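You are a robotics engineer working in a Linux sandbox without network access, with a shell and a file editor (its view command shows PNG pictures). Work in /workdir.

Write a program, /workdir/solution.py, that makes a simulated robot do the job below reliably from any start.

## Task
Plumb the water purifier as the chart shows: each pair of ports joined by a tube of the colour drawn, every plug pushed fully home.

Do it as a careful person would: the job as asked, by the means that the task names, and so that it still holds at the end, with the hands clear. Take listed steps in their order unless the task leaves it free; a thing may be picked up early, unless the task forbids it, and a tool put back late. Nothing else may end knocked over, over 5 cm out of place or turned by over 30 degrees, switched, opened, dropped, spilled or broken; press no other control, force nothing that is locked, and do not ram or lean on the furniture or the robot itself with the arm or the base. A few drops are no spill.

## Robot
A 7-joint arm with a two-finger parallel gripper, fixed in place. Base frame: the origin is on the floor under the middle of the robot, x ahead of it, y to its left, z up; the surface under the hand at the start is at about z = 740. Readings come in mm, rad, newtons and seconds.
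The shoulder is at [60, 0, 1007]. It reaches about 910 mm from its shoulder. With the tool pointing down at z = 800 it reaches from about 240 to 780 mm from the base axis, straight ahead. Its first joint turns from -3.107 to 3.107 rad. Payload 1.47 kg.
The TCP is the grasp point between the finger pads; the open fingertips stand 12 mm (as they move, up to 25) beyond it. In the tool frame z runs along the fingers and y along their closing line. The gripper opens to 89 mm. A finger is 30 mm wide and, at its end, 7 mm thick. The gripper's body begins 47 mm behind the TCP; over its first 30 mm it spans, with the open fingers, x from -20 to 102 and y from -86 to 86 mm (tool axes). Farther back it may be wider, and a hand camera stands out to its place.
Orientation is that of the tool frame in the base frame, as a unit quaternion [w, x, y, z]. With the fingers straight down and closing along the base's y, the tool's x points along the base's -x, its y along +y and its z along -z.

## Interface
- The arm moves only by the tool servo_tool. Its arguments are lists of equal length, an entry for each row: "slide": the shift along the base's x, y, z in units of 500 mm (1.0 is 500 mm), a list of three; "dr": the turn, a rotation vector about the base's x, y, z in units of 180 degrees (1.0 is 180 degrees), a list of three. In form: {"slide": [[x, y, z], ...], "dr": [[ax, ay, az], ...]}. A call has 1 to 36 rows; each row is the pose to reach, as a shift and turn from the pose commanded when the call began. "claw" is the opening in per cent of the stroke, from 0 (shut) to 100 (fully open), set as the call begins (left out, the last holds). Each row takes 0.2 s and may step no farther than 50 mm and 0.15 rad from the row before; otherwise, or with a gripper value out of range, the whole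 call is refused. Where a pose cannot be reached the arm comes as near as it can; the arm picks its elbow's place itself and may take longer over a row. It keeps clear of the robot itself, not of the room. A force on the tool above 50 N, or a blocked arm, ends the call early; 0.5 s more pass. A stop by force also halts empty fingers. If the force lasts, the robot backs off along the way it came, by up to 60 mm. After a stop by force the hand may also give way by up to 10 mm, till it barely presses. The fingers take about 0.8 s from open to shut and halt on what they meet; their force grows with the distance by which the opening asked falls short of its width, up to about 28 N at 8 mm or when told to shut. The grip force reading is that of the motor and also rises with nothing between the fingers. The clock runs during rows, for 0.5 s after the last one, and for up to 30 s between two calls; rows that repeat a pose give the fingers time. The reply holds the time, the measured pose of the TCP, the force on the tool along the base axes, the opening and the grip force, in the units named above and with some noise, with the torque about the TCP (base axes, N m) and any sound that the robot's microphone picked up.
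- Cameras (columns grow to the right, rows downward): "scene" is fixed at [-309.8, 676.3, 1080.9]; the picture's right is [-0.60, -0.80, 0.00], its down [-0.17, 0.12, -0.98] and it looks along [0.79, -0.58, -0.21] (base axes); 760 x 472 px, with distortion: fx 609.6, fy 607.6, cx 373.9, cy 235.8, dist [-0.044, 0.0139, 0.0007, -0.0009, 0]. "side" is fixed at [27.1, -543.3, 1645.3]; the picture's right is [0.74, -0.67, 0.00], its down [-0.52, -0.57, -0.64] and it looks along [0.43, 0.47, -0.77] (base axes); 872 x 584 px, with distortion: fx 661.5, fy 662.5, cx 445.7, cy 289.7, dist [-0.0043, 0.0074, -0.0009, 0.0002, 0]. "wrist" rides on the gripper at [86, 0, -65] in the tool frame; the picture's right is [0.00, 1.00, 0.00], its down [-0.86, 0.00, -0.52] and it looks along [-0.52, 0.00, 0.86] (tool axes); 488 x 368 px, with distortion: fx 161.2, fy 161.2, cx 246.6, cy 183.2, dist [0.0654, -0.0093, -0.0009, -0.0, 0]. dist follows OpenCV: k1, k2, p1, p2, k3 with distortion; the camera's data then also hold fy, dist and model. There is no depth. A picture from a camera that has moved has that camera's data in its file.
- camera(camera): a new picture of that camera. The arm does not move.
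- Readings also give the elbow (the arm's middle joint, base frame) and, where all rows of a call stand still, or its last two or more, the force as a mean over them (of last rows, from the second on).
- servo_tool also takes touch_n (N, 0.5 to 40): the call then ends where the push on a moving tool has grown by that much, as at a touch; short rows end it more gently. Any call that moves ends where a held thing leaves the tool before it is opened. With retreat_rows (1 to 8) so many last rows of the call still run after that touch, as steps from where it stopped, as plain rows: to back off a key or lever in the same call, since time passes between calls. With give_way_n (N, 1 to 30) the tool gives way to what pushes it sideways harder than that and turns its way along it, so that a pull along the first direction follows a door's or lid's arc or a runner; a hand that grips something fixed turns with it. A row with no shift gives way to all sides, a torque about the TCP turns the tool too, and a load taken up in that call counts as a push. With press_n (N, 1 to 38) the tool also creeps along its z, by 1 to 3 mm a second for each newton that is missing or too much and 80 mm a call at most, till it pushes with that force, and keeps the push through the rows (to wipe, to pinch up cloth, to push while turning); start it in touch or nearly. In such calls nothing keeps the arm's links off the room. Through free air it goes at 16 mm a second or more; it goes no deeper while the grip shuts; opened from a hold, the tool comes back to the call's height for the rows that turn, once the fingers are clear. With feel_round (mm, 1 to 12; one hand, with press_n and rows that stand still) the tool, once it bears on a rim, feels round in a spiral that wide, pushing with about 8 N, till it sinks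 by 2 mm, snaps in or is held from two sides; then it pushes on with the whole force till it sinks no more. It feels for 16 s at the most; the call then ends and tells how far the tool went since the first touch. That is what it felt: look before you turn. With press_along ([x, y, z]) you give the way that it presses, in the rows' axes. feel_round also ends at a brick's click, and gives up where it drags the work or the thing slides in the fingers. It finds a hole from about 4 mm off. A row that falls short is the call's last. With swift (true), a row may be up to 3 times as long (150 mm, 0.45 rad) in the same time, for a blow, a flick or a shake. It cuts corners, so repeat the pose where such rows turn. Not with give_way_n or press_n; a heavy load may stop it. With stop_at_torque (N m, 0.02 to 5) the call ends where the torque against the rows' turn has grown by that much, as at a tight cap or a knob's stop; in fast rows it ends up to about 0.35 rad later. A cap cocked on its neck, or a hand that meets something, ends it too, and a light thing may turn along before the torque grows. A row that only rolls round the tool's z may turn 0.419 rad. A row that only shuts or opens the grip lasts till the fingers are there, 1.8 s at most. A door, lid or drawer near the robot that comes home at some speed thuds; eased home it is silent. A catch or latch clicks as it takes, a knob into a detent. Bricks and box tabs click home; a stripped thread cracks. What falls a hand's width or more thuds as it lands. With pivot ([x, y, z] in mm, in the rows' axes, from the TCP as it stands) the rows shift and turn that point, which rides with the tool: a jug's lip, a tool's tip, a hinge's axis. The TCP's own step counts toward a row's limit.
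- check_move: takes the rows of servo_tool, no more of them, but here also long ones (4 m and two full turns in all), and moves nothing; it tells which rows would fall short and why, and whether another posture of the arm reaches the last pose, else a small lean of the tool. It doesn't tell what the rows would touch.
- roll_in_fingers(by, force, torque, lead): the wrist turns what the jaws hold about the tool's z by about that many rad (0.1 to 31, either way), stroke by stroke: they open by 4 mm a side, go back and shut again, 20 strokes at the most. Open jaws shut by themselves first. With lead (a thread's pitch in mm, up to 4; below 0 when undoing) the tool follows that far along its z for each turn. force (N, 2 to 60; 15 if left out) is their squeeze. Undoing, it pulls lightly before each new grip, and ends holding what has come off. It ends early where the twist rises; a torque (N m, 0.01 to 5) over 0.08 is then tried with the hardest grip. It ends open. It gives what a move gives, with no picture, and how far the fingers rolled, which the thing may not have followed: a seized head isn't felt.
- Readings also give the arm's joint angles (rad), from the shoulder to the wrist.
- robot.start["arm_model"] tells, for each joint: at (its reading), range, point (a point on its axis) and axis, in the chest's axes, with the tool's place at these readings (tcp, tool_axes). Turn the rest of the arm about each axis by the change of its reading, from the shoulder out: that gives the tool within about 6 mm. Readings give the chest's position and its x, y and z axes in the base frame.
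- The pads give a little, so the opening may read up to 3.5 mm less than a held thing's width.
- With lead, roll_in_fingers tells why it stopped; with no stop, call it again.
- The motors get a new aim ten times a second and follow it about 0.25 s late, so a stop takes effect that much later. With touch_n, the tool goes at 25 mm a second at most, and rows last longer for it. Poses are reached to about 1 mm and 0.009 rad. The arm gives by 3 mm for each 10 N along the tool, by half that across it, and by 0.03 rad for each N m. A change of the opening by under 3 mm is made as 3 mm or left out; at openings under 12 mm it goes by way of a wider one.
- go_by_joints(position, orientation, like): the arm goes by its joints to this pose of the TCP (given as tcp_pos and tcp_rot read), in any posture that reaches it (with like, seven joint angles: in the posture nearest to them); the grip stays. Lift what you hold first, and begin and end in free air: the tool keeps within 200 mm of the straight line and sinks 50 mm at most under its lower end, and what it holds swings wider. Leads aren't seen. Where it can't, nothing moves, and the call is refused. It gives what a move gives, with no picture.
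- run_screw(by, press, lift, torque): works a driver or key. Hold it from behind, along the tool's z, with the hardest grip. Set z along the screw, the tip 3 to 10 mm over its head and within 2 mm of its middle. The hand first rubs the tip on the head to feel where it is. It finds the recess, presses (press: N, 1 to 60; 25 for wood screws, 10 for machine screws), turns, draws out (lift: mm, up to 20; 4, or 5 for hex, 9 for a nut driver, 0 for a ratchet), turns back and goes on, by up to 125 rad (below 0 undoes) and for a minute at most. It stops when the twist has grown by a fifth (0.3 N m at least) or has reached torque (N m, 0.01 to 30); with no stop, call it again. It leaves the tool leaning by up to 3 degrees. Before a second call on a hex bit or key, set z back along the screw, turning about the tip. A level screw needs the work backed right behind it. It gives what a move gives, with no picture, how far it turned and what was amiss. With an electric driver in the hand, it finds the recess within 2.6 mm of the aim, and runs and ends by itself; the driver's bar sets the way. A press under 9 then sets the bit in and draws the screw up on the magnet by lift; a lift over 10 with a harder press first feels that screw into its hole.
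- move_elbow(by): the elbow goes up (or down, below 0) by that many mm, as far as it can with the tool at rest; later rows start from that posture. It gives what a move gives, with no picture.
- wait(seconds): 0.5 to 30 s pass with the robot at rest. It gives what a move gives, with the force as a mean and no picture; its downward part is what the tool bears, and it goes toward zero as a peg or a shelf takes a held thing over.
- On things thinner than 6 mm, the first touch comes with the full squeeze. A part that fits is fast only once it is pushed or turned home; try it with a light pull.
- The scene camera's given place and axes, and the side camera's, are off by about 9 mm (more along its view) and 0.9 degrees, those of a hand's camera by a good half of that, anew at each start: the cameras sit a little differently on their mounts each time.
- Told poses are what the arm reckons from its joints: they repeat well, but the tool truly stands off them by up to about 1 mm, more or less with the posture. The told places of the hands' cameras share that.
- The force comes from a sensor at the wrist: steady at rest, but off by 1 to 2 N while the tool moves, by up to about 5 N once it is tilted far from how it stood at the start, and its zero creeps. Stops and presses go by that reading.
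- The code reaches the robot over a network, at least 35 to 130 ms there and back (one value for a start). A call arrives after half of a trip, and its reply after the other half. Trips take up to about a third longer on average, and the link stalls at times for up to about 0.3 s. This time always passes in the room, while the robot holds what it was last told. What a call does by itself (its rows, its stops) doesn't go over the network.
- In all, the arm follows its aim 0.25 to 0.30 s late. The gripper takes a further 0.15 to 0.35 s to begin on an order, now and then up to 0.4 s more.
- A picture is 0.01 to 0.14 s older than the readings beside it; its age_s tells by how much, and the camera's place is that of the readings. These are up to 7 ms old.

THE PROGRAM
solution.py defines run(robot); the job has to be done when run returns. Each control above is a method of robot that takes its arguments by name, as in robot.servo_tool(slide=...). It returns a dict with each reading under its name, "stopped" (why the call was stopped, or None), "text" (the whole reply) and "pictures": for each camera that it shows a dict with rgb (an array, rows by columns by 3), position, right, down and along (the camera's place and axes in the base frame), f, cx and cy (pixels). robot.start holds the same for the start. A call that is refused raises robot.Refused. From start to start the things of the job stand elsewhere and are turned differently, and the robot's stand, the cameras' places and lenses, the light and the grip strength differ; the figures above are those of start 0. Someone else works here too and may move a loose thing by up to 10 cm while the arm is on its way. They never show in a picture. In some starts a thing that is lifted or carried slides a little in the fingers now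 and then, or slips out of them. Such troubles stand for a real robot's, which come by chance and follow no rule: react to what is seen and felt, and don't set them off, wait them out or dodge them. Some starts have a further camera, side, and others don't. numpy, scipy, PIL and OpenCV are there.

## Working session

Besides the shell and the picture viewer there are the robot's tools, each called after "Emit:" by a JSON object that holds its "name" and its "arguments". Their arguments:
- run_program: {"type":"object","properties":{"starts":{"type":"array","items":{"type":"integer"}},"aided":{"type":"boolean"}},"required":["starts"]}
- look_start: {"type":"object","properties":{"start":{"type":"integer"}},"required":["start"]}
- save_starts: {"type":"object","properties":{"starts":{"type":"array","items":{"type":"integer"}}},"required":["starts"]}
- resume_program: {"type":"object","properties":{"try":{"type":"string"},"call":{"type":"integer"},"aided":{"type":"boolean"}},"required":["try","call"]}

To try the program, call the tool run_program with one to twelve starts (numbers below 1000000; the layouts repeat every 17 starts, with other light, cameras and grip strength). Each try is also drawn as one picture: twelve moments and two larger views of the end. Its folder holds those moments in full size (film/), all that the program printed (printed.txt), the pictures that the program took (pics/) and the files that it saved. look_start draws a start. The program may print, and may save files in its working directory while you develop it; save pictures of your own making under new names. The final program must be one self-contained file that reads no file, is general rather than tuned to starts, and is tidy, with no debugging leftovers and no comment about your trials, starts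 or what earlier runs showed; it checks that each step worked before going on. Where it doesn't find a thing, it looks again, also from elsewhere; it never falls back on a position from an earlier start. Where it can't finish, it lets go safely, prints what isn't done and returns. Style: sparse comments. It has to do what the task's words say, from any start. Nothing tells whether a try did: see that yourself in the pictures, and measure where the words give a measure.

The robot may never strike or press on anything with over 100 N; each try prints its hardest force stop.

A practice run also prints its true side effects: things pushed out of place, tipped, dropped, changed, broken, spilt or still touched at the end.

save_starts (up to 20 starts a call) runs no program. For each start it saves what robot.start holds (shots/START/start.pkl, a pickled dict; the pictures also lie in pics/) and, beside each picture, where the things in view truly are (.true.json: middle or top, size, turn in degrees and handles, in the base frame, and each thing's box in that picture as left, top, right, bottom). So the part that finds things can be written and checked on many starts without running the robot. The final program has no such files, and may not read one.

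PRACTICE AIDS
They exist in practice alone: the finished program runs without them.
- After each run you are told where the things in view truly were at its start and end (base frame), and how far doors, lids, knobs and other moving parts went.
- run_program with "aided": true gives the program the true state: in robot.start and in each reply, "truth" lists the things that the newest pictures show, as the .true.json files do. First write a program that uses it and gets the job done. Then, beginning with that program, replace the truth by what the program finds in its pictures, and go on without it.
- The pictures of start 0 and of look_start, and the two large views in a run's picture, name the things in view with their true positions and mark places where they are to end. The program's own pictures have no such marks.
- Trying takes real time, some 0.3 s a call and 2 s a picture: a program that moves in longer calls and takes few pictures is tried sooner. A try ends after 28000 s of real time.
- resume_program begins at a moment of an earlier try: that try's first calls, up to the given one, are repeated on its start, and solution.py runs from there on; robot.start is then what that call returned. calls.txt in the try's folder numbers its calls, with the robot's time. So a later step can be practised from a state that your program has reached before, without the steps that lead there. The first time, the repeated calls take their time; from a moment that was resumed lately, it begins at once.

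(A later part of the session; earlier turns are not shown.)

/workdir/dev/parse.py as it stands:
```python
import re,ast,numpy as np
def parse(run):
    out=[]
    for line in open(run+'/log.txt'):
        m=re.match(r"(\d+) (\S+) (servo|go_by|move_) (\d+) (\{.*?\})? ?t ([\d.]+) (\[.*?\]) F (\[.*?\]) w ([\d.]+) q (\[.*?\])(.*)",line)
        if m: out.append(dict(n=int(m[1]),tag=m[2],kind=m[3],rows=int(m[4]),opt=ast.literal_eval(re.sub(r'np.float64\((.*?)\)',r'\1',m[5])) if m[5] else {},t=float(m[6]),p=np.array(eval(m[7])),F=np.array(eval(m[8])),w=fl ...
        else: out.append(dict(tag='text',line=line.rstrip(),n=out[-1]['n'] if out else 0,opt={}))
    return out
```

View /workdir/runs/021_start63/film.png

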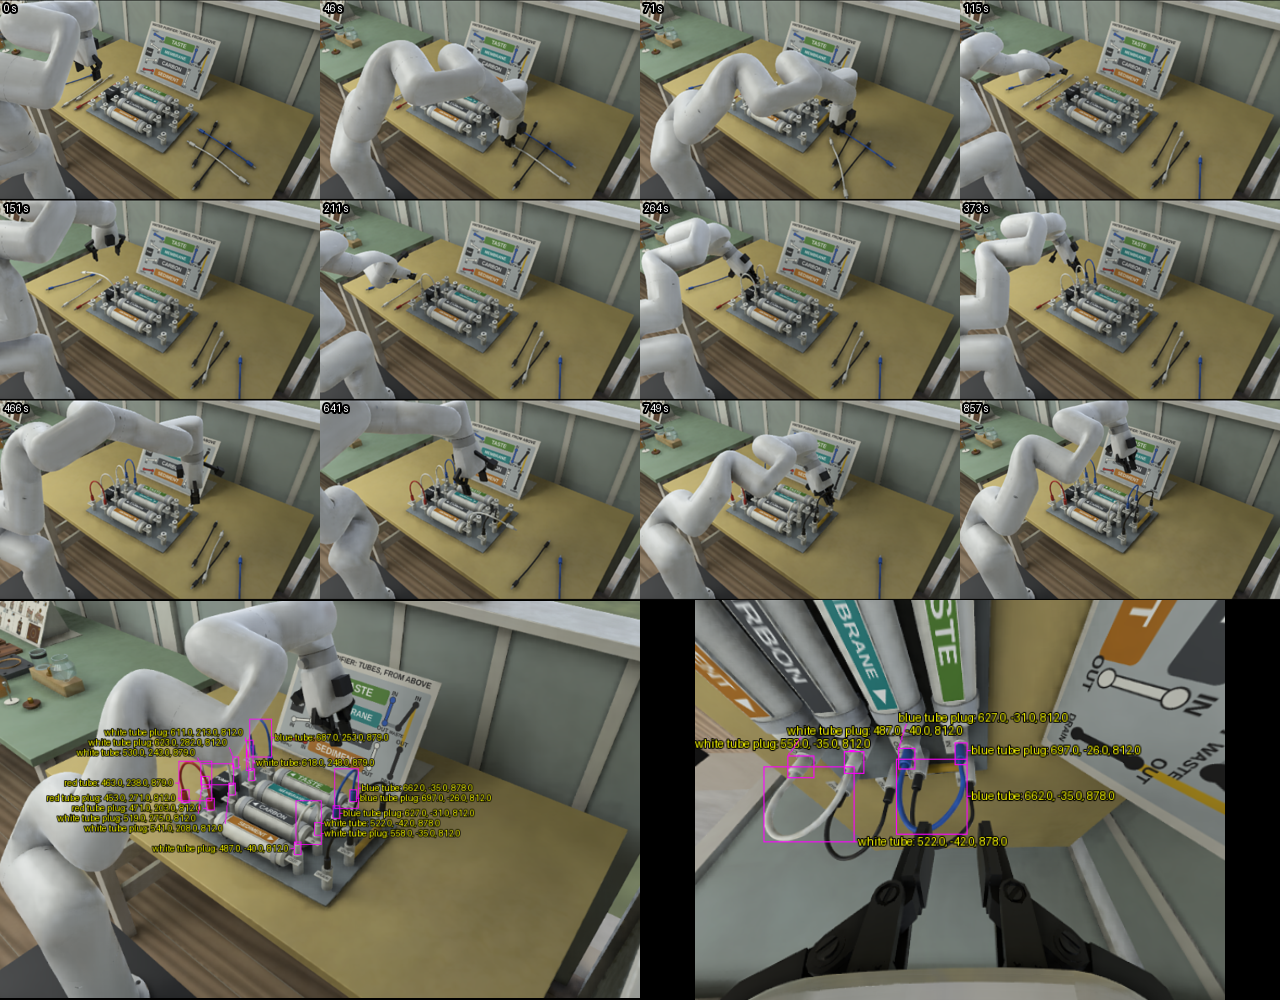

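```bash
cd /workdir && for s in 60 63 55 56; do echo $s snaps $(grep -c snap runs/021_start$s/log.txt) thuds $(grep -c thud runs/021_start$s/log.txt); done; python tmp/t5.py 'runs/021_start*' | cut -c1-170 | head -80
```

```text
60 snaps 16 thuds 0
63 snaps 16 thuds 0
55 snaps 16 thuds 0
56 snaps 16 thuds 0
runs/021_start55
  22 P DRAIN: [-0.5] d4.2 s7.3 t-3.0 SNAP38!
  45 S RESTRICTOR_O: [-1.0] d1.8 d3.3 s7.1 t-3.4 SNAP38
  77 P WASTE: [-0.5] d3.7 s6.4 t-3.5 SNAP38!
  100 S RESTRICTOR_I: [-0.5] d0.9 d3.4 s6.7 t-1.7 SNAP38
  131 P MEMBRANE_OUT: [-1.5] d4.9 s7.8 t-2.2 SNAP31
  153 S TASTE_IN: [0.0] d3.2 s9.1 t-2.6 SNAP31
  181 P SEDIMENT_OUT: [-2.0] d5.5 s10.9 SNAP20
  196 S CARBON_IN: [0.0] d3.1 s7.1 t-2.9 SNAP38
  224 P CARBON_OUT: [-0.5] d4.8 s9.1 t-3.1 SNAP38!
  247 S PUMP_IN: [1.0] d5.4 s7.1 t-3.8 SNAP38
  286 P TASTE_OUT: [0.5] d4.5 s7.9 t-1.8 SNAP31
  308 S FAUCET: [-1.0] d3.8 s7.5 t-2.6 SNAP38
  334 P SEDIMENT_IN: [-0.5] d5.0 s8.7 t-3.3 SNAP31
  356 S SUPPLY: [-1.0] d5.2 s6.9 t-4.1 SNAP31
  382 P MEMBRANE_IN: [0.5] d6.3~ s7.7 t-1.4 t-3.6 SNAP38
  406 S PUMP_OUT: [-1.5] d5.4 s7.3 t-2.7 SNAP31
runs/021_start56
  22 P DRAIN: [-0.5] d1.4 d0.7 d4.0 s8.3 t-3.4 SNAP31
  50 S RESTRICTOR_O: [-1.0] d2.7 s8.2 t-3.3 SNAP38
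  80 P WASTE: [0.0] d4.7 s7.7 t-1.1 t-3.3 SNAP31
  103 S RESTRICTOR_I: [-2.0] d4.6 s6.9 t-3.9 SNAP31
  129 P SEDIMENT_OUT: [0.5] d3.5 s2.0 t0.0 t-0.2 t-0.2 [-1.5] d1.2 s1.9 t-0.2 t-0.1 t-0.1 [-2.0] d5.9~ s10.5 SNAP20
  162 S CARBON_IN: [-1.0] d1.3 d0.5 d5.0 s7.0 t-6.6 SNAP31
  197 P MEMBRANE_OUT: [0.0] d5.2~ s11.9 SNAP20
  212 S TASTE_IN: [-2.5] d1.1 d0.3 d2.8 s6.8 t-2.2 SNAP38!
  246 P SEDIMENT_IN: [1.5] d5.7 s7.1 t-3.0 SNAP31
  268 S SUPPLY: [0.5] d4.1 s6.4 t-4.1 SNAP38
  318 P CARBON_OUT: [0.5] d5.3 s8.2 t-3.2 SNAP38
  341 S PUMP_IN: [2.5] d3.3 s8.1 t-3.0 SNAP38
  368 P MEMBRANE_IN: [1.1] d5.8~ s8.4 t-4.1 SNAP22
  389 S PUMP_OUT: [2.0] d4.9 s7.7 t-1.0 t-3.1 SNAP31
  416 P TASTE_OUT: [2.0] d6.4~ s10.5 t-0.9 t-2.4 SNAP22
  438 S FAUCET: [0.0] d4.2 s5.6 t-3.0 SNAP31
runs/021_start60
  23 P DRAIN: [-2.0] d4.1 s8.2 t-3.8 SNAP38
  46 S RESTRICTOR_O: [0.0] d5.5~ s6.6 t-1.4 t-3.4 SNAP22
  73 P WASTE: [-3.5] d1.7 d1.3 d-0.4 d0.4 d-0.5 d-0.1 [-3.5] d3.0 s7.7 t-2.6 SNAP31!
  115 S RESTRICTOR_I: [-1.0] d1.0 d4.3 s6.4 t-1.0 t-2.6 SNAP31
  146 P MEMBRANE_OUT: [-3.0] d4.0 s8.2 t-1.6 SNAP31
  168 S TASTE_IN: [-1.0] d3.8 s6.9 t-1.7 SNAPstep!
  198 P SEDIMENT_OUT: [-2.4] d3.9 s7.3 t-1.5 t-3.7 SNAP38
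  222 S CARBON_IN: [2.0] d3.9 s9.0 t-1.4 t-3.5 SNAP31
  250 P CARBON_OUT: [0.5] d5.0 s7.8 t-3.7 SNAP31
  273 S PUMP_IN: [0.5] d1.9 s6.3 t-1.2 t-3.3 SNAP38
  313 P TASTE_OUT: [1.5] d5.3~ s7.5 t-0.7 t-4.1 SNAP31
  336 S FAUCET: [-2.5] d4.4 s6.5 t-1.6 SNAP31
  361 P MEMBRANE_IN: [2.0] d6.0~ s7.8 t-2.8 SNAP31
  384 S PUMP_OUT: [2.5] d5.8 s6.4 t-3.3 SNAP38
  410 P SEDIMENT_IN: [0.0] d4.6 s9.0 t-6.0 SNAP38!
  433 S SUPPLY: [-1.0] d4.4 s5.4 t-2.9 SNAP38
runs/021_start63
  55 P CARBON_OUT: [1.1] d4.5 s7.3 t-2.5 SNAP31
  77 S PUMP_IN: [-0.5] d3.0 s6.2 t-1.1 t-5.6 SNAP38!
  117 P MEMBRANE_IN: [1.1] d3.9 s6.8 t-2.1 SNAP38
  140 S PUMP_OUT: [-1.0] d3.2 s7.9 t-1.5 t-3.1 SNAPstep
  172 P TASTE_OUT: [1.5] d4.5~ s7.1 t-1.6 SNAP38!
  195 S FAUCET: [-0.5] d3.7 s7.4 t-1.0 t-2.3 SNAP38
  223 P SEDIMENT_IN: [1.1] d6.1 s7.5 t-2.5 SNAP38
  247 S SUPPLY: [-1.5] d3.6 s7.2 t-2.7 SNAP38
  277 P DRAIN: [1.1] d0.7 d0.1 d1.5 d1.0 d0.3 d0.0 [1.1] d3.8 s10.1 t-2.8 SNAP22
  318 S RESTRICTOR_O: [-1.0] d2.7 d0.1 d1.1 d0.6 d0.6 d0.2 [-2.0] d4.0 s6.9 t-1.4 t-3.4 SNAP31
  367 P SEDIMENT_OUT: [1.5] d3.4 s9.1 t-3.6 SNAP31
  389 S CARBON_IN: [1.5] d3.6 s7.6 t-0.6 t-4.4 SNAP38
  419 P WASTE: [0.5] d2.5 s9.7 t-1.3 t-3.0 SNAP31
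  442 S RESTRICTOR_I: [-3.0] d3.6 s6.6 t-1.1 t-2.5 SNAP38
  472 P MEMBRANE_OUT: [1.1] d3.5 s8.4 t-1.3 t-3.0 SNAP38!
  496 S TASTE_IN: [-2.5] d4.3 s6.9 t-1.4 t-3.0 SNAP31
```

Emit:
{"name": "run_program", "arguments": {"starts": [65,66,57,61,53,64,67,62], "aided": true}}

```text
start 65: the program ran to its end; ended at 789 s after 493 calls; force stops 7, the hardest at 51 N; side effects: none; picture: runs/022_start65/film.png
truly, at the start (base frame, mm): red tube middle [649.0, 310.0, 745.0]; red tube plug middle [525.0, 304.0, 747.0], turned -85.0 degrees; red tube plug middle [774.0, 307.0, 747.0], turned -94.0 degrees; white tube middle [504.0, -234.0, 745.0]; white tube plug middle [379.0, -234.0, 747.0], turned -90.0 degrees; white tube plug middle [628.0, -234.0, 747.0], turned -90.0 degrees; white tube middle [544.0, 337.0, 745.0]; white tube plug middle [420.0, 328.0, 747.0], turned -84.0 degrees; white tube plug middle [669.0, 338.0, 747.0], turned -91.0 degrees; white tube middle [653.0, 407.0, 747.0]; white tube plug middle [529.0, 398.0, 747.0], turned -85.0 degrees; white tube plug middle [777.0, 416.0, 747.0], turned -86.0 degrees; blue tube middle [609.0, -261.0, 745.0]; blue tube plug middle [486.0, -280.0, 747.0], turned -81.0 degrees; blue tube plug middle [732.0, -241.0, 747.0], turned -81.0 degrees; blue tube middle [580.0, 405.0, 745.0]
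truly, at the end (base frame, mm): red tube middle [397.0, 200.0, 879.0]; red tube plug middle [388.0, 233.0, 812.0], turned -154.0 degrees; red tube plug middle [405.0, 165.0, 812.0], turned -172.0 degrees; white tube middle [454.0, -84.0, 878.0]; white tube plug middle [490.0, -74.0, 812.0], turned -177.0 degrees; white tube plug middle [420.0, -78.0, 812.0], turned 7.0 degrees; white tube middle [551.0, 209.0, 879.0]; white tube plug middle [557.0, 243.0, 812.0], turned 168.0 degrees; white tube plug middle [545.0, 174.0, 812.0], turned -173.0 degrees; white tube middle [465.0, 204.0, 879.0]; white tube plug middle [453.0, 237.0, 812.0], turned -150.0 degrees; white tube plug middle [475.0, 169.0, 812.0], turned -173.0 degrees; blue tube middle [594.0, -76.0, 878.0]; blue tube plug middle [630.0, -65.0, 812.0], turned -177.0 degrees; blue tube plug middle [559.0, -70.0, 812.0], turned 7.0 degrees; blue tube middle [619.0, 213.0, 879.0]

start 66: the program ran to its end; ended at 701 s after 449 calls; force stops 2, the hardest at 50 N; side effects: none; picture: runs/022_start66/film.png
truly, at the start (base frame, mm): red tube middle [525.0, 320.0, 745.0]; red tube plug middle [401.0, 330.0, 747.0], turned -95.0 degrees; red tube plug middle [649.0, 309.0, 747.0], turned -95.0 degrees; white tube middle [469.0, -226.0, 745.0]; white tube plug middle [345.0, -222.0, 747.0], turned -92.0 degrees; white tube plug middle [594.0, -230.0, 747.0], turned -92.0 degrees; white tube middle [455.0, 347.0, 745.0]; white tube plug middle [331.0, 353.0, 747.0], turned -93.0 degrees; white tube plug middle [580.0, 341.0, 747.0], turned -93.0 degrees; white tube middle [598.0, 371.0, 745.0]; white tube plug middle [475.0, 386.0, 747.0], turned -97.0 degrees; white tube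 plug middle [722.0, 356.0, 747.0], turned -97.0 degrees; blue tube middle [641.0, -287.0, 745.0]; blue tube plug middle [518.0, -265.0, 747.0], turned -100.0 degrees; blue tube plug middle [763.0, -308.0, 747.0], turned -100.0 degrees; blue tube middle [529.0, 472.0, 745.0]
truly, at the end (base frame, mm): red tube middle [367.0, 194.0, 879.0]; red tube plug middle [361.0, 228.0, 812.0], turned -163.0 degrees; red tube plug middle [372.0, 159.0, 812.0], turned 179.0 degrees; white tube middle [395.0, -95.0, 877.0]; white tube plug middle [432.0, -88.0, 812.0], turned -180.0 degrees; white tube plug middle [361.0, -85.0, 812.0], turned -3.0 degrees; white tube middle [521.0, 188.0, 879.0]; white tube plug middle [531.0, 221.0, 812.0], turned 157.0 degrees; white tube plug middle [512.0, 153.0, 812.0], turned -179.0 degrees; white tube middle [434.0, 191.0, 879.0]; white tube plug middle [427.0, 225.0, 812.0], turned -175.0 degrees; white tube plug middle [442.0, 156.0, 812.0], turned 178.0 degrees; blue tube middle [535.0, -100.0, 878.0]; blue tube plug middle [572.0, -93.0, 812.0], turned 168.0 degrees; blue tube plug middle [501.0, -91.0, 812.0], turned -2.0 degrees; blue tube middle [589.0, 184.0, 879.0]

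start 57: the program ran to its end; ended at 746 s after 461 calls; force stops 2, the hardest at 50 N; side effects: none; picture: runs/022_start57/film.png
truly, at the start (base frame, mm): red tube middle [442.0, 421.0, 745.0]; red tube plug middle [317.0, 429.0, 747.0], turned -94.0 degrees; red tube plug middle [566.0, 412.0, 747.0], turned -94.0 degrees; white tube middle [534.0, -117.0, 745.0]; white tube plug middle [413.0, -145.0, 747.0], turned -77.0 degrees; white tube plug middle [655.0, -87.0, 747.0], turned -76.0 degrees; white tube middle [435.0, 463.0, 745.0]; white tube plug middle [310.0, 467.0, 747.0], turned -92.0 degrees; white tube plug middle [559.0, 458.0, 747.0], turned -92.0 degrees; white tube middle [481.0, 517.0, 745.0]; white tube plug middle [357.0, 506.0, 747.0], turned -85.0 degrees; white tube plug middle [605.0, 528.0, 747.0], turned -85.0 degrees; blue tube middle [469.0, -91.0, 745.0]; blue tube plug middle [344.0, -91.0, 747.0], turned -90.0 degrees; blue tube plug middle [593.0, -90.0, 747.0], turned -89.0 degrees; blue tube middle [412.0, 607.0, 745.0]
truly, at the end (base frame, mm): red tube middle [342.0, 321.0, 879.0]; red tube plug middle [347.0, 286.0, 812.0], turned -10.0 degrees; red tube plug middle [336.0, 355.0, 812.0], turned 22.0 degrees; white tube middle [373.0, 34.0, 878.0]; white tube plug middle [410.0, 40.0, 812.0], turned 172.0 degrees; white tube plug middle [339.0, 43.0, 812.0], turned -2.0 degrees; white tube middle [410.0, 320.0, 879.0]; white tube plug middle [402.0, 353.0, 812.0], turned -155.0 degrees; white tube plug middle [417.0, 284.0, 812.0], turned -179.0 degrees; white tube middle [497.0, 317.0, 879.0]; white tube plug middle [506.0, 350.0, 812.0], turned -178.0 degrees; white tube plug middle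 [487.0, 282.0, 812.0], turned -179.0 degrees; blue tube middle [513.0, 29.0, 878.0]; blue tube plug middle [550.0, 36.0, 812.0], turned 179.0 degrees; blue tube plug middle [479.0, 38.0, 812.0], turned -2.0 degrees; blue tube middle [566.0, 314.0, 879.0]

start 61: the program ran to its end; ended at 736 s after 449 calls; force stops 3, the hardest at 50 N; side effects: none; picture: runs/022_start61/film.png
truly, at the start (base frame, mm): red tube middle [432.0, 414.0, 745.0]; red tube plug middle [308.0, 414.0, 747.0], turned -90.0 degrees; red tube plug middle [557.0, 413.0, 747.0], turned -90.0 degrees; white tube middle [546.0, -115.0, 745.0]; white tube plug middle [423.0, -95.0, 747.0], turned -99.0 degrees; white tube plug middle [669.0, -135.0, 747.0], turned -99.0 degrees; white tube middle [520.0, 470.0, 745.0]; white tube plug middle [396.0, 482.0, 747.0], turned -96.0 degrees; white tube plug middle [644.0, 457.0, 747.0], turned -96.0 degrees; white tube middle [495.0, 514.0, 745.0]; white tube plug middle [372.0, 528.0, 747.0], turned -96.0 degrees; white tube plug middle [619.0, 500.0, 747.0], turned -96.0 degrees; blue tube middle [448.0, -136.0, 745.0]; blue tube plug middle [331.0, -94.0, 747.0], turned -110.0 degrees; blue tube plug middle [565.0, -178.0, 747.0], turned -110.0 degrees; blue tube middle [494.0, 613.0, 745.0]
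truly, at the end (base frame, mm): red tube middle [406.0, 318.0, 879.0]; red tube plug middle [411.0, 283.0, 812.0], turned -4.0 degrees; red tube plug middle [399.0, 352.0, 812.0], turned 23.0 degrees; white tube middle [442.0, 31.0, 878.0]; white tube plug middle [479.0, 39.0, 812.0], turned -179.0 degrees; white tube plug middle [408.0, 39.0, 812.0], turned 0.0 degrees; white tube middle [474.0, 318.0, 879.0]; white tube plug middle [465.0, 351.0, 812.0], turned -155.0 degrees; white tube plug middle [481.0, 282.0, 812.0], turned -177.0 degrees; white tube middle [560.0, 316.0, 879.0]; white tube plug middle [569.0, 350.0, 812.0], turned 169.0 degrees; white tube plug middle [551.0, 281.0, 812.0], turned -155.0 degrees; blue tube middle [583.0, 28.0, 877.0]; blue tube plug middle [548.0, 38.0, 812.0], turned 173.0 degrees; blue tube plug middle [619.0, 37.0, 812.0], turned 9.0 degrees; blue tube middle [630.0, 316.0, 879.0]
retrying: a move ended early: stopped in row 7: the held thing left the tool; the commanded pose is now the measured one

start 53: the program ran to its end; ended at 721 s after 452 calls; force stops 4, the hardest at 52 N; side effects: none; picture: runs/022_start53/film.png
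truly, at the start (base frame, mm): red tube middle [404.0, 420.0, 745.0]; red tube plug middle [280.0, 416.0, 747.0], turned -89.0 degrees; red tube plug middle [529.0, 423.0, 747.0], turned -89.0 degrees; white tube middle [411.0, -129.0, 745.0]; white tube plug middle [287.0, -123.0, 747.0], turned -93.0 degrees; white tube plug middle [536.0, -136.0, 747.0], turned -93.0 degrees; white tube middle [415.0, 472.0, 745.0]; white tube plug middle [291.0, 466.0, 747.0], turned -87.0 degrees; white tube plug middle [540.0, 477.0, 747.0], turned -87.0 degrees; white tube middle [483.0, 564.0, 748.0]; white tube plug middle [370.0, 616.0, 747.0], turned -117.0 degrees; white tube plug middle [598.0, 515.0, 747.0], turned -112.0 degrees; blue tube middle [444.0, -168.0, 745.0]; blue tube plug middle [319.0, -165.0, 747.0], turned -91.0 degrees; blue tube plug middle [568.0, -172.0, 747.0], turned -92.0 degrees; blue tube middle [430.0, 568.0, 745.0]
truly, at the end (base frame, mm): red tube middle [253.0, 283.0, 879.0]; red tube plug middle [243.0, 316.0, 812.0], turned -152.0 degrees; red tube plug middle [262.0, 249.0, 812.0], turned -173.0 degrees; white tube middle [316.0, 1.0, 878.0]; white tube plug middle [351.0, 12.0, 812.0], turned -178.0 degrees; white tube plug middle [281.0, 6.0, 812.0], turned 3.0 degrees; white tube middle [321.0, 290.0, 879.0]; white tube plug middle [309.0, 322.0, 812.0], turned -147.0 degrees; white tube plug middle [332.0, 255.0, 812.0], turned -175.0 degrees; white tube middle [405.0, 296.0, 879.0]; white tube plug middle [413.0, 330.0, 812.0], turned 131.0 degrees; white tube plug middle [401.0, 260.0, 812.0], turned -152.0 degrees; blue tube middle [455.0, 12.0, 878.0]; blue tube plug middle [491.0, 23.0, 812.0], turned 179.0 degrees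; blue tube plug middle [420.0, 17.0, 812.0], turned 6.0 degrees; blue tube middle [475.0, 301.0, 879.0]
retrying: a move ended early: stopped in row 4: the held thing left the tool; the commanded pose is now the measured one

start 64: the program ran to its end; ended at 1035 s after 668 calls; force stops 2, the hardest at 50 N; side effects: none; picture: runs/022_start64/film.png
truly, at the start (base frame, mm): red tube middle [459.0, 279.0, 745.0]; red tube plug middle [334.0, 281.0, 747.0], turned -91.0 degrees; red tube plug middle [583.0, 277.0, 747.0], turned -91.0 degrees; white tube middle [437.0, -279.0, 745.0]; white tube plug middle [313.0, -287.0, 747.0], turned -87.0 degrees; white tube plug middle [561.0, -272.0, 747.0], turned -87.0 degrees; white tube middle [351.0, 301.0, 745.0]; white tube plug middle [231.0, 271.0, 747.0], turned -76.0 degrees; white tube plug middle [472.0, 332.0, 747.0], turned -76.0 degrees; white tube middle [475.0, 389.0, 745.0]; white tube plug middle [351.0, 390.0, 747.0], turned -91.0 degrees; white tube plug middle [600.0, 393.0, 747.0], turned -87.0 degrees; blue tube middle [480.0, -335.0, 745.0]; blue tube plug middle [356.0, -350.0, 747.0], turned -81.0 degrees; blue tube plug middle [604.0, -330.0, 747.0], turned -90.0 degrees; blue tube middle [508.0, 422.0, 745.0]
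truly, at the end (base frame, mm): red tube middle [253.0, 141.0, 879.0]; red tube plug middle [261.0, 107.0, 812.0], turned 4.0 degrees; red tube plug middle [245.0, 174.0, 812.0], turned 23.0 degrees; white tube middle [307.0, -145.0, 877.0]; white tube plug middle [343.0, -133.0, 812.0], turned -172.0 degrees; white tube plug middle [273.0, -137.0, 812.0], turned -23.0 degrees; white tube middle [322.0, 145.0, 879.0]; white tube plug middle [311.0, 178.0, 812.0], turned -151.0 degrees; white tube plug middle [331.0, 110.0, 812.0], turned -173.0 degrees; white tube middle [406.0, 149.0, 879.0]; white tube plug middle [415.0, 183.0, 812.0], turned 134.0 degrees; white tube plug middle [401.0, 113.0, 812.0], turned -151.0 degrees; blue tube middle [447.0, -137.0, 877.0]; blue tube plug middle [483.0, -127.0, 812.0], turned -180.0 degrees; blue tube plug middle [412.0, -130.0, 812.0], turned 2.0 degrees; blue tube middle [475.0, 152.0, 879.0]
retrying: the fingers closed to 0 mm
retrying: the fingers closed to 0 mm
retrying: the free plug was not seen clearly
retrying: the fingers closed to 0 mm
retrying: the fingers closed to 0 mm
retrying: the fingers closed to 0 mm
retrying: the arm cannot follow the way to the port
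retrying: the arm cannot follow the way to the port
retrying: the free plug was not seen clearly
retrying: the fingers closed to 0 mm
retrying: the fingers closed to 0 mm
retrying: the free plug was not seen clearly
retrying: a move ended early: None
not done: the black tube from DRAIN to RESTRICTOR OUT

start 67: the program ran to its end; ended at 752 s after 439 calls; force stops 1, the hardest at 50 N; side effects: none; picture: runs/022_start67/film.png
truly, at the start (base frame, mm): red tube middle [551.0, 280.0, 745.0]; red tube plug middle [427.0, 277.0, 747.0], turned -88.0 degrees; red tube plug middle [676.0, 283.0, 747.0], turned -89.0 degrees; white tube middle [572.0, -264.0, 745.0]; white tube plug middle [447.0, -265.0, 747.0], turned -90.0 degrees; white tube plug middle [696.0, -264.0, 747.0], turned -90.0 degrees; white tube middle [610.0, 318.0, 745.0]; white tube plug middle [485.0, 314.0, 747.0], turned -88.0 degrees; white tube plug middle [734.0, 323.0, 747.0], turned -88.0 degrees; white tube middle [542.0, 331.0, 745.0]; white tube plug middle [418.0, 331.0, 747.0], turned -90.0 degrees; white tube plug middle [667.0, 330.0, 747.0], turned -90.0 degrees; blue tube middle [598.0, -301.0, 745.0]; blue tube plug middle [474.0, -305.0, 747.0], turned -88.0 degrees; blue tube plug middle [723.0, -297.0, 747.0], turned -88.0 degrees; blue tube middle [558.0, 439.0, 745.0]
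truly, at the end (base frame, mm): red tube middle [454.0, 153.0, 879.0]; red tube plug middle [445.0, 186.0, 812.0], turned -153.0 degrees; red tube plug middle [463.0, 119.0, 812.0], turned -170.0 degrees; white tube middle [515.0, -130.0, 878.0]; white tube plug middle [551.0, -119.0, 812.0], turned 180.0 degrees; white tube plug middle [480.0, -125.0, 812.0], turned 5.0 degrees; white tube middle [523.0, 158.0, 879.0]; white tube plug middle [511.0, 191.0, 812.0], turned -146.0 degrees; white tube plug middle [533.0, 124.0, 812.0], turned -174.0 degrees; white tube middle [609.0, 164.0, 879.0]; white tube plug middle [615.0, 198.0, 812.0], turned 177.0 degrees; white tube plug middle [603.0, 128.0, 812.0], turned -174.0 degrees; blue tube middle [655.0, -120.0, 877.0]; blue tube plug middle [690.0, -110.0, 812.0], turned -179.0 degrees; blue tube plug middle [620.0, -115.0, 812.0], turned 7.0 degrees; blue tube middle [678.0, 169.0, 879.0]

start 62: the program ran to its end; ended at 734 s after 475 calls; force stops 5, the hardest at 50 N; side effects: none; picture: runs/022_start62/film.png
truly, at the start (base frame, mm): red tube middle [502.0, 358.0, 745.0]; red tube plug middle [377.0, 352.0, 747.0], turned -87.0 degrees; red tube plug middle [626.0, 364.0, 747.0], turned -87.0 degrees; white tube middle [517.0, -191.0, 745.0]; white tube plug middle [394.0, -173.0, 747.0], turned -98.0 degrees; white tube plug middle [640.0, -210.0, 747.0], turned -99.0 degrees; white tube middle [553.0, 417.0, 745.0]; white tube plug middle [431.0, 392.0, 747.0], turned -78.0 degrees; white tube plug middle [675.0, 443.0, 747.0], turned -78.0 degrees; white tube middle [525.0, 474.0, 745.0]; white tube plug middle [401.0, 471.0, 747.0], turned -89.0 degrees; white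 tube plug middle [650.0, 476.0, 747.0], turned -89.0 degrees; blue tube middle [444.0, -201.0, 745.0]; blue tube plug middle [322.0, -175.0, 747.0], turned -102.0 degrees; blue tube plug middle [566.0, -228.0, 747.0], turned -102.0 degrees; blue tube middle [440.0, 525.0, 745.0]
truly, at the end (base frame, mm): red tube middle [349.0, 239.0, 879.0]; red tube plug middle [343.0, 272.0, 812.0], turned -159.0 degrees; red tube plug middle [355.0, 203.0, 812.0], turned -176.0 degrees; white tube middle [384.0, -49.0, 878.0]; white tube plug middle [421.0, -42.0, 812.0], turned 178.0 degrees; white tube plug middle [350.0, -40.0, 812.0], turned -4.0 degrees; white tube middle [504.0, 236.0, 879.0]; white tube plug middle [513.0, 269.0, 812.0], turned 162.0 degrees; white tube plug middle [495.0, 201.0, 812.0], turned -178.0 degrees; white tube middle [416.0, 238.0, 879.0]; white tube plug middle [409.0, 271.0, 812.0], turned 172.0 degrees; white tube plug middle [425.0, 202.0, 812.0], turned -177.0 degrees; blue tube middle [524.0, -51.0, 878.0]; blue tube plug middle [561.0, -44.0, 812.0], turned 175.0 degrees; blue tube plug middle [490.0, -43.0, 812.0], turned -2.0 degrees; blue tube middle [573.0, 234.0, 879.0]
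```

```bash
cd /workdir; for s in 65 66 57 61 53 64 67 62; do echo $s snaps $(grep -c snap runs/022_start$s/log.txt) thuds $(grep -c thud runs/022_start$s/log.txt) $(grep -cE "^(LAYOUT|STEER|AGAIN)" runs/022_start$s/log.txt); done; grep -nE "^(PLUMB|SECOND|AGAIN|STEER|LAYOUT|PRINT|END)" runs/022_start64/log.txt | sed "s/'//g" | cut -c1-130; cat dev/lg.sh; W=210 dev/lg.sh 022_start64 12 60
```

```text
65 snaps 16 thuds 0 1
66 snaps 16 thuds 0 0
57 snaps 16 thuds 0 1
61 snaps 16 thuds 1 1
53 snaps 16 thuds 0 0
64 snaps 15 thuds 0 0
67 snaps 16 thuds 0 0
62 snaps 16 thuds 0 0
25:PLUMB (black, WASTE, RESTRICTOR IN) cost 0 at [ 600. -457.  747.] grip -7 heading 93 cpu 9
57:SECOND (black, WASTE, RESTRICTOR IN) cpu 9
91:PLUMB (blue, MEMBRANE OUT, TASTE IN) cost 1 at [ 597. -331.  747.] grip 0 heading 93 cpu 13
123:SECOND (blue, MEMBRANE OUT, TASTE IN) cpu 13
182:PLUMB (black, DRAIN, RESTRICTOR OUT) cost 1 at [ 474. -421.  747.] grip -9 heading 273 cpu 18
209:SECOND (black, DRAIN, RESTRICTOR OUT) cpu 18
224:PRINT retrying: the fingers closed to 0 mm
228:SECOND (black, DRAIN, RESTRICTOR OUT) cpu 19
241:PRINT retrying: the fingers closed to 0 mm
245:SECOND (black, DRAIN, RESTRICTOR OUT) cpu 19
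253:PRINT retrying: the free plug was not seen clearly
257:SECOND (black, DRAIN, RESTRICTOR OUT) cpu 20
285:PRINT retrying: the fingers closed to 0 mm
289:SECOND (black, DRAIN, RESTRICTOR OUT) cpu 22
317:PRINT retrying: the fingers closed to 0 mm
321:SECOND (black, DRAIN, RESTRICTOR OUT) cpu 24
349:PRINT retrying: the fingers closed to 0 mm
358:PLUMB (white, SEDIMENT OUT, CARBON IN) cost 11 at [ 554. -274.  747.] grip 3 heading 63 cpu 28
383:SECOND (white, SEDIMENT OUT, CARBON IN) cpu 28
424:PLUMB (white, CARBON OUT, PUMP IN) cost 0 at [464. 329. 747.] grip 14 heading -87 cpu 31
449:SECOND (white, CARBON OUT, PUMP IN) cpu 31
484:PLUMB (red, SEDIMENT IN, SUPPLY) cost 9 at [576. 277. 747.] grip -0 heading -87 cpu 35
489:PRINT retrying: the arm cannot follow the way to the port
496:PLUMB (white, MEMBRANE IN, PUMP OUT) cost 14 at [592. 392. 747.] grip 3 heading -87 cpu 37
521:SECOND (white, MEMBRANE IN, PUMP OUT) cpu 37
567:PLUMB (blue, TASTE OUT, FAUCET) cost 0 at [625. 412. 747.] grip -4 heading -87 cpu 39
593:SECOND (blue, TASTE OUT, FAUCET) cpu 39
626:PLUMB (red, SEDIMENT IN, SUPPLY) cost 34 at [575. 276. 747.] grip -1 heading -87 cpu 41
631:PRINT retrying: the arm cannot follow the way to the port
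638:PLUMB (red, SEDIMENT IN, SUPPLY) cost 35 at [341. 279. 747.] grip 178 heading -87 cpu 42
665:SECOND (red, SEDIMENT IN, SUPPLY) cpu 43
697:SECOND (black, DRAIN, RESTRICTOR OUT) cpu 44
722:PRINT retrying: the free plug was not seen clearly
725:SECOND (black, DRAIN, RESTRICTOR OUT) cpu 45
752:PRINT retrying: the fingers closed to 0 mm
756:SECOND (black, DRAIN, RESTRICTOR OUT) cpu 47
785:PRINT retrying: the fingers closed to 0 mm
789:SECOND (black, DRAIN, RESTRICTOR OUT) cpu 49
812:PRINT retrying: the free plug was not seen clearly
815:SECOND (black, DRAIN, RESTRICTOR OUT) cpu 51
840:PRINT retrying: a move ended early: None
844:PRINT not done: the black tube from DRAIN to RESTRICTOR OUT
845:END cpu 53 t 1034.6
#!/bin/bash
# compact log view: lg.sh run from to
grep -v "in_reach" /workdir/runs/$1/log.txt | awk -v a=${2:-0} -v b=${3:-9999} '{if ($1+0>0) n=$1+0; if (n>=a && n<=b) print}' | sed -e "s/ servo / /; s/{'claw': \([0-9]*\)[.0-9]*}/c\1/; s/, /,/g; s/the force on the tool changed by as much as was asked.*/touch/; s/the tool went since the first touch/went/; s/'//g" | cut -c1-${W:-200}
12 survey 8  t 16.3 [372.7,-66.4,884.4] F [0.1,0.0,-0.8] w 0.0 q [0.21,-0.38,-0.04,2.76,-0.86,0.97,2.15]
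13 survey pic
14 survey 8  t 18.6 [303.2,-163.2,924.4] F [0.2,-0.2,-0.5] w 0.0 q [0.33,-1.12,-0.89,2.75,-0.8,1.21,0.03]
15 survey pic
16 survey 8  t 21.0 [359.9,-218.0,898.0] F [0.2,0.0,-0.7] w 0.0 q [0.87,-0.87,-1.15,2.52,-1.16,1.38,-1.05]
17 survey pic
18 survey 5  t 22.9 [378.3,-385.2,946.8] F [-0.2,-0.3,-0.4] w 0.0 q [1.13,-1.09,-1.48,1.7,-0.87,1.65,-1.85]
19 survey pic
20 go 15 c100 t 30.7 [404.6,-292.6,974.5] F [0.5,-0.3,-0.6] w 88.9 q [0.42,-0.36,-0.97,2.26,-0.57,0.98,1.06]
21 go 3 c100 t 32.0 [406.2,-286.3,974.2] F [0.0,-0.3,-0.9] w 88.9 q [0.39,-0.3,-0.92,2.24,-0.53,1.01,1.26]
22 repose go_by 0  t 33.9 [406.0,-286.5,974.3] F [0.2,-0.2,-0.5] w 88.9 q [-0.59,-0.18,-0.02,2.26,-0.25,0.92,1.05]
23 view_side pic
CHOOSE blue(0.0) white(0.0) black(0.0) black(0.0) cpu 7
PLUMB (black,WASTE,RESTRICTOR IN) cost 0 at [ 600. -457.  747.] grip -7 heading 93 cpu 9
24 go 12 c33 t 41.0 [546.1,-450.1,818.4] F [0.3,-0.8,-1.1] w 30.4 q [-1.18,0.65,0.42,1.82,1.44,0.32,-2.11]
25 find_again pic
    lying_plug [600.62,-457.01,746.87] [0.99,-0.14,0.0] 1.25
27 go 2 c33 t 42.4 [588.4,-454.6,790.8] F [0.7,-0.1,-1.2] w 30.4 q [-1.09,0.8,0.41,1.66,1.41,0.27,-2.07]
28 close_on 4 {touch_n: 5} t 43.9 [588.7,-455.3,769.2] F [0.8,-0.3,-1.2] w 30.4 q [-1.09,0.86,0.42,1.63,1.44,0.26,-2.13]
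29 close_on 1 c0 t 45.4 [588.6,-455.2,769.1] F [0.7,-0.4,-1.2] w 14.0 q [-1.09,0.86,0.42,1.63,1.44,0.26,-2.13]
30 go 26  t 51.2 [413.5,-156.0,860.8] F [-0.2,-0.5,-1.7] w 14.0 q [-0.41,-0.12,0.29,2.61,-1.01,0.81,-0.96]
31 sight pic
    hole_beside [414.51,-178.03,806.83] 0.550000011920929
    held_plug [-8.8,-0.6,23.06]
32 go 1  t 52.2 [414.1,-156.6,851.9] F [0.4,-0.2,-1.5] w 14.0 q [-0.42,-0.09,0.29,2.6,-1.04,0.8,-0.92]
33 seat 6 {touch_n: 4} t 54.0 [414.0,-156.6,845.5] F [0.1,0.1,-1.0] w 14.0 q [-0.42,-0.07,0.29,2.6,-1.06,0.79,-0.9] stopped in row 5: touch
34 go 1  t 54.8 [413.6,-156.9,849.6] F [0.2,-0.3,-1.2] w 14.0 q [-0.42,-0.08,0.29,2.6,-1.04,0.8,-0.91]
35 go 1  t 55.7 [414.4,-160.1,851.3] F [0.0,-0.2,-1.1] w 14.0 q [-0.42,-0.08,0.28,2.6,-1.05,0.79,-0.92]
36 seat 6 {touch_n: 4} t 57.3 [414.8,-159.8,846.0] F [0.2,0.0,-0.4] w 14.0 q [-0.42,-0.07,0.28,2.6,-1.06,0.79,-0.9] stopped in row 5: touch
37 go 1  t 58.2 [414.6,-159.8,850.2] F [0.0,-0.3,-1.1] w 14.0 q [-0.42,-0.08,0.28,2.6,-1.05,0.79,-0.92]
38 go 1  t 59.0 [414.2,-154.4,852.3] F [0.4,-0.5,-1.2] w 14.0 q [-0.41,-0.09,0.29,2.61,-1.04,0.8,-0.92]
39 seat 6 {touch_n: 4} t 61.0 [413.5,-154.6,842.8] F [-0.5,-0.4,0.4] w 13.6 q [-0.41,-0.06,0.29,2.61,-1.07,0.79,-0.89] stopped in row 6: touch
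40 press_in 8 {press_n: 20,give_way_n: 2} t 63.3 [414.3,-153.7,835.5] F [-1.6,-0.5,19.0] w 13.6 q [-0.4,-0.02,0.3,2.6,-1.13,0.82,-0.8]
41 press_in 4 {press_n: 1.5,give_way_n: 2} t 64.7 [413.7,-154.4,835.7] F [2.4,-0.5,2.4] w 13.6 q [-0.41,-0.04,0.29,2.61,-1.12,0.79,-0.84]
42 press_in 3  t 65.9 [413.5,-154.6,835.9] F [4.7,-1.2,-4.9] w 13.6 q [-0.41,-0.04,0.29,2.61,-1.11,0.78,-0.84]
43 push_home 1 c29 t 67.7 [412.6,-154.9,836.5] F [0.3,-0.2,-1.1] w 25.5 q [-0.41,-0.04,0.29,2.61,-1.1,0.79,-0.86]
44 push_home 4  t 69.3 [413.3,-167.1,864.2] F [-0.2,-0.2,-0.9] w 25.5 q [-0.42,-0.16,0.1,2.59,-0.52,0.65,-1.53]
45 push_home 1 c0 t 70.7 [413.8,-166.6,864.8] F [0.6,1.0,0.7] w 4.9 q [-0.42,-0.17,0.1,2.59,-0.52,0.65,-1.54]
46 push_home 7 {press_n: 22,give_way_n: 1} t 72.8 [415.9,-166.1,860.8] F [-1.5,0.0,20.3] w 4.9 q [-0.43,-0.15,0.11,2.59,-0.56,0.64,-1.48]
47 push_home 4 {press_n: 31,give_way_n: 1} t 74.2 [415.8,-164.6,859.4] F [-1.2,0.6,27.3] w 4.9 q [-0.42,-0.14,0.13,2.59,-0.6,0.64,-1.44]
48 push_home 6 {press_n: 38,give_way_n: 1} t 76.1 [414.4,-163.1,853.9] F [-2.8,2.3,35.0] w 4.9 q [-0.42,-0.13,0.14,2.6,-0.68,0.65,-1.35] heard: snap
49 push_home 5 {press_n: 3,give_way_n: 1} t 77.7 [412.1,-163.1,857.6] F [3.5,0.1,5.1] w 4.9 q [-0.42,-0.15,0.14,2.6,-0.66,0.66,-1.38]
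50 finish_plug 1 c33 t 80.1 [409.0,-162.3,853.2] F [-0.1,-0.4,-0.5] w 30.1 q [-0.42,-0.14,0.14,2.61,-0.66,0.66,-1.37]
51 finish_plug 1  t 80.9 [407.3,-130.3,874.9] F [0.3,-0.6,-1.0] w 30.1 q [-0.36,-0.24,0.18,2.63,-0.58,0.73,-1.37]
SECOND (black,WASTE,RESTRICTOR IN) cpu 9
52 go 16 c100 t 84.9 [415.6,-201.8,1020.4] F [0.3,-0.3,-0.5] w 88.9 q [-0.71,-0.36,0.22,2.28,-0.04,1.06,0.62]
53 go 4 c100 t 86.3 [416.9,-212.6,1027.8] F [-0.1,-0.2,-0.6] w 88.9 q [-0.8,-0.34,0.35,2.24,-0.15,1.09,1.12]
54 find_free_end pic
    standing_tube [417.45,-362.68,869.66] [0.02,-0.93,-0.37] 3.13
55 go 4  t 88.1 [415.3,-243.4,965.8] F [0.2,-0.6,-0.8] w 88.9 q [-0.88,-0.29,0.44,2.43,-0.45,0.8,1.39]
56 repose go_by 0  t 89.5 [415.2,-243.3,964.8] F [0.2,-0.5,-0.4] w 88.9 q [-0.42,-0.26,0.0,2.42,-0.61,0.86,1.51]
57 second_plug pic
    hanging_plug [417.44,-363.29,869.64] [0.02,-0.95,-0.3] 1.64
58 go 3  t 91.1 [416.8,-343.5,937.9] F [0.0,-0.5,-0.6] w 88.9 q [-0.54,-0.06,-0.1,2.33,-0.78,0.66,1.49]
59 second_plug pic
    hanging_plug [417.21,-359.45,878.26] [0.02,-0.95,-0.32] 1.72
60 go 3 c56 t 92.8 [417.1,-353.8,899.9] F [0.1,-0.2,-0.8] w 50.0 q [-0.55,0.03,-0.13,2.33,-0.82,0.57,1.53]
```

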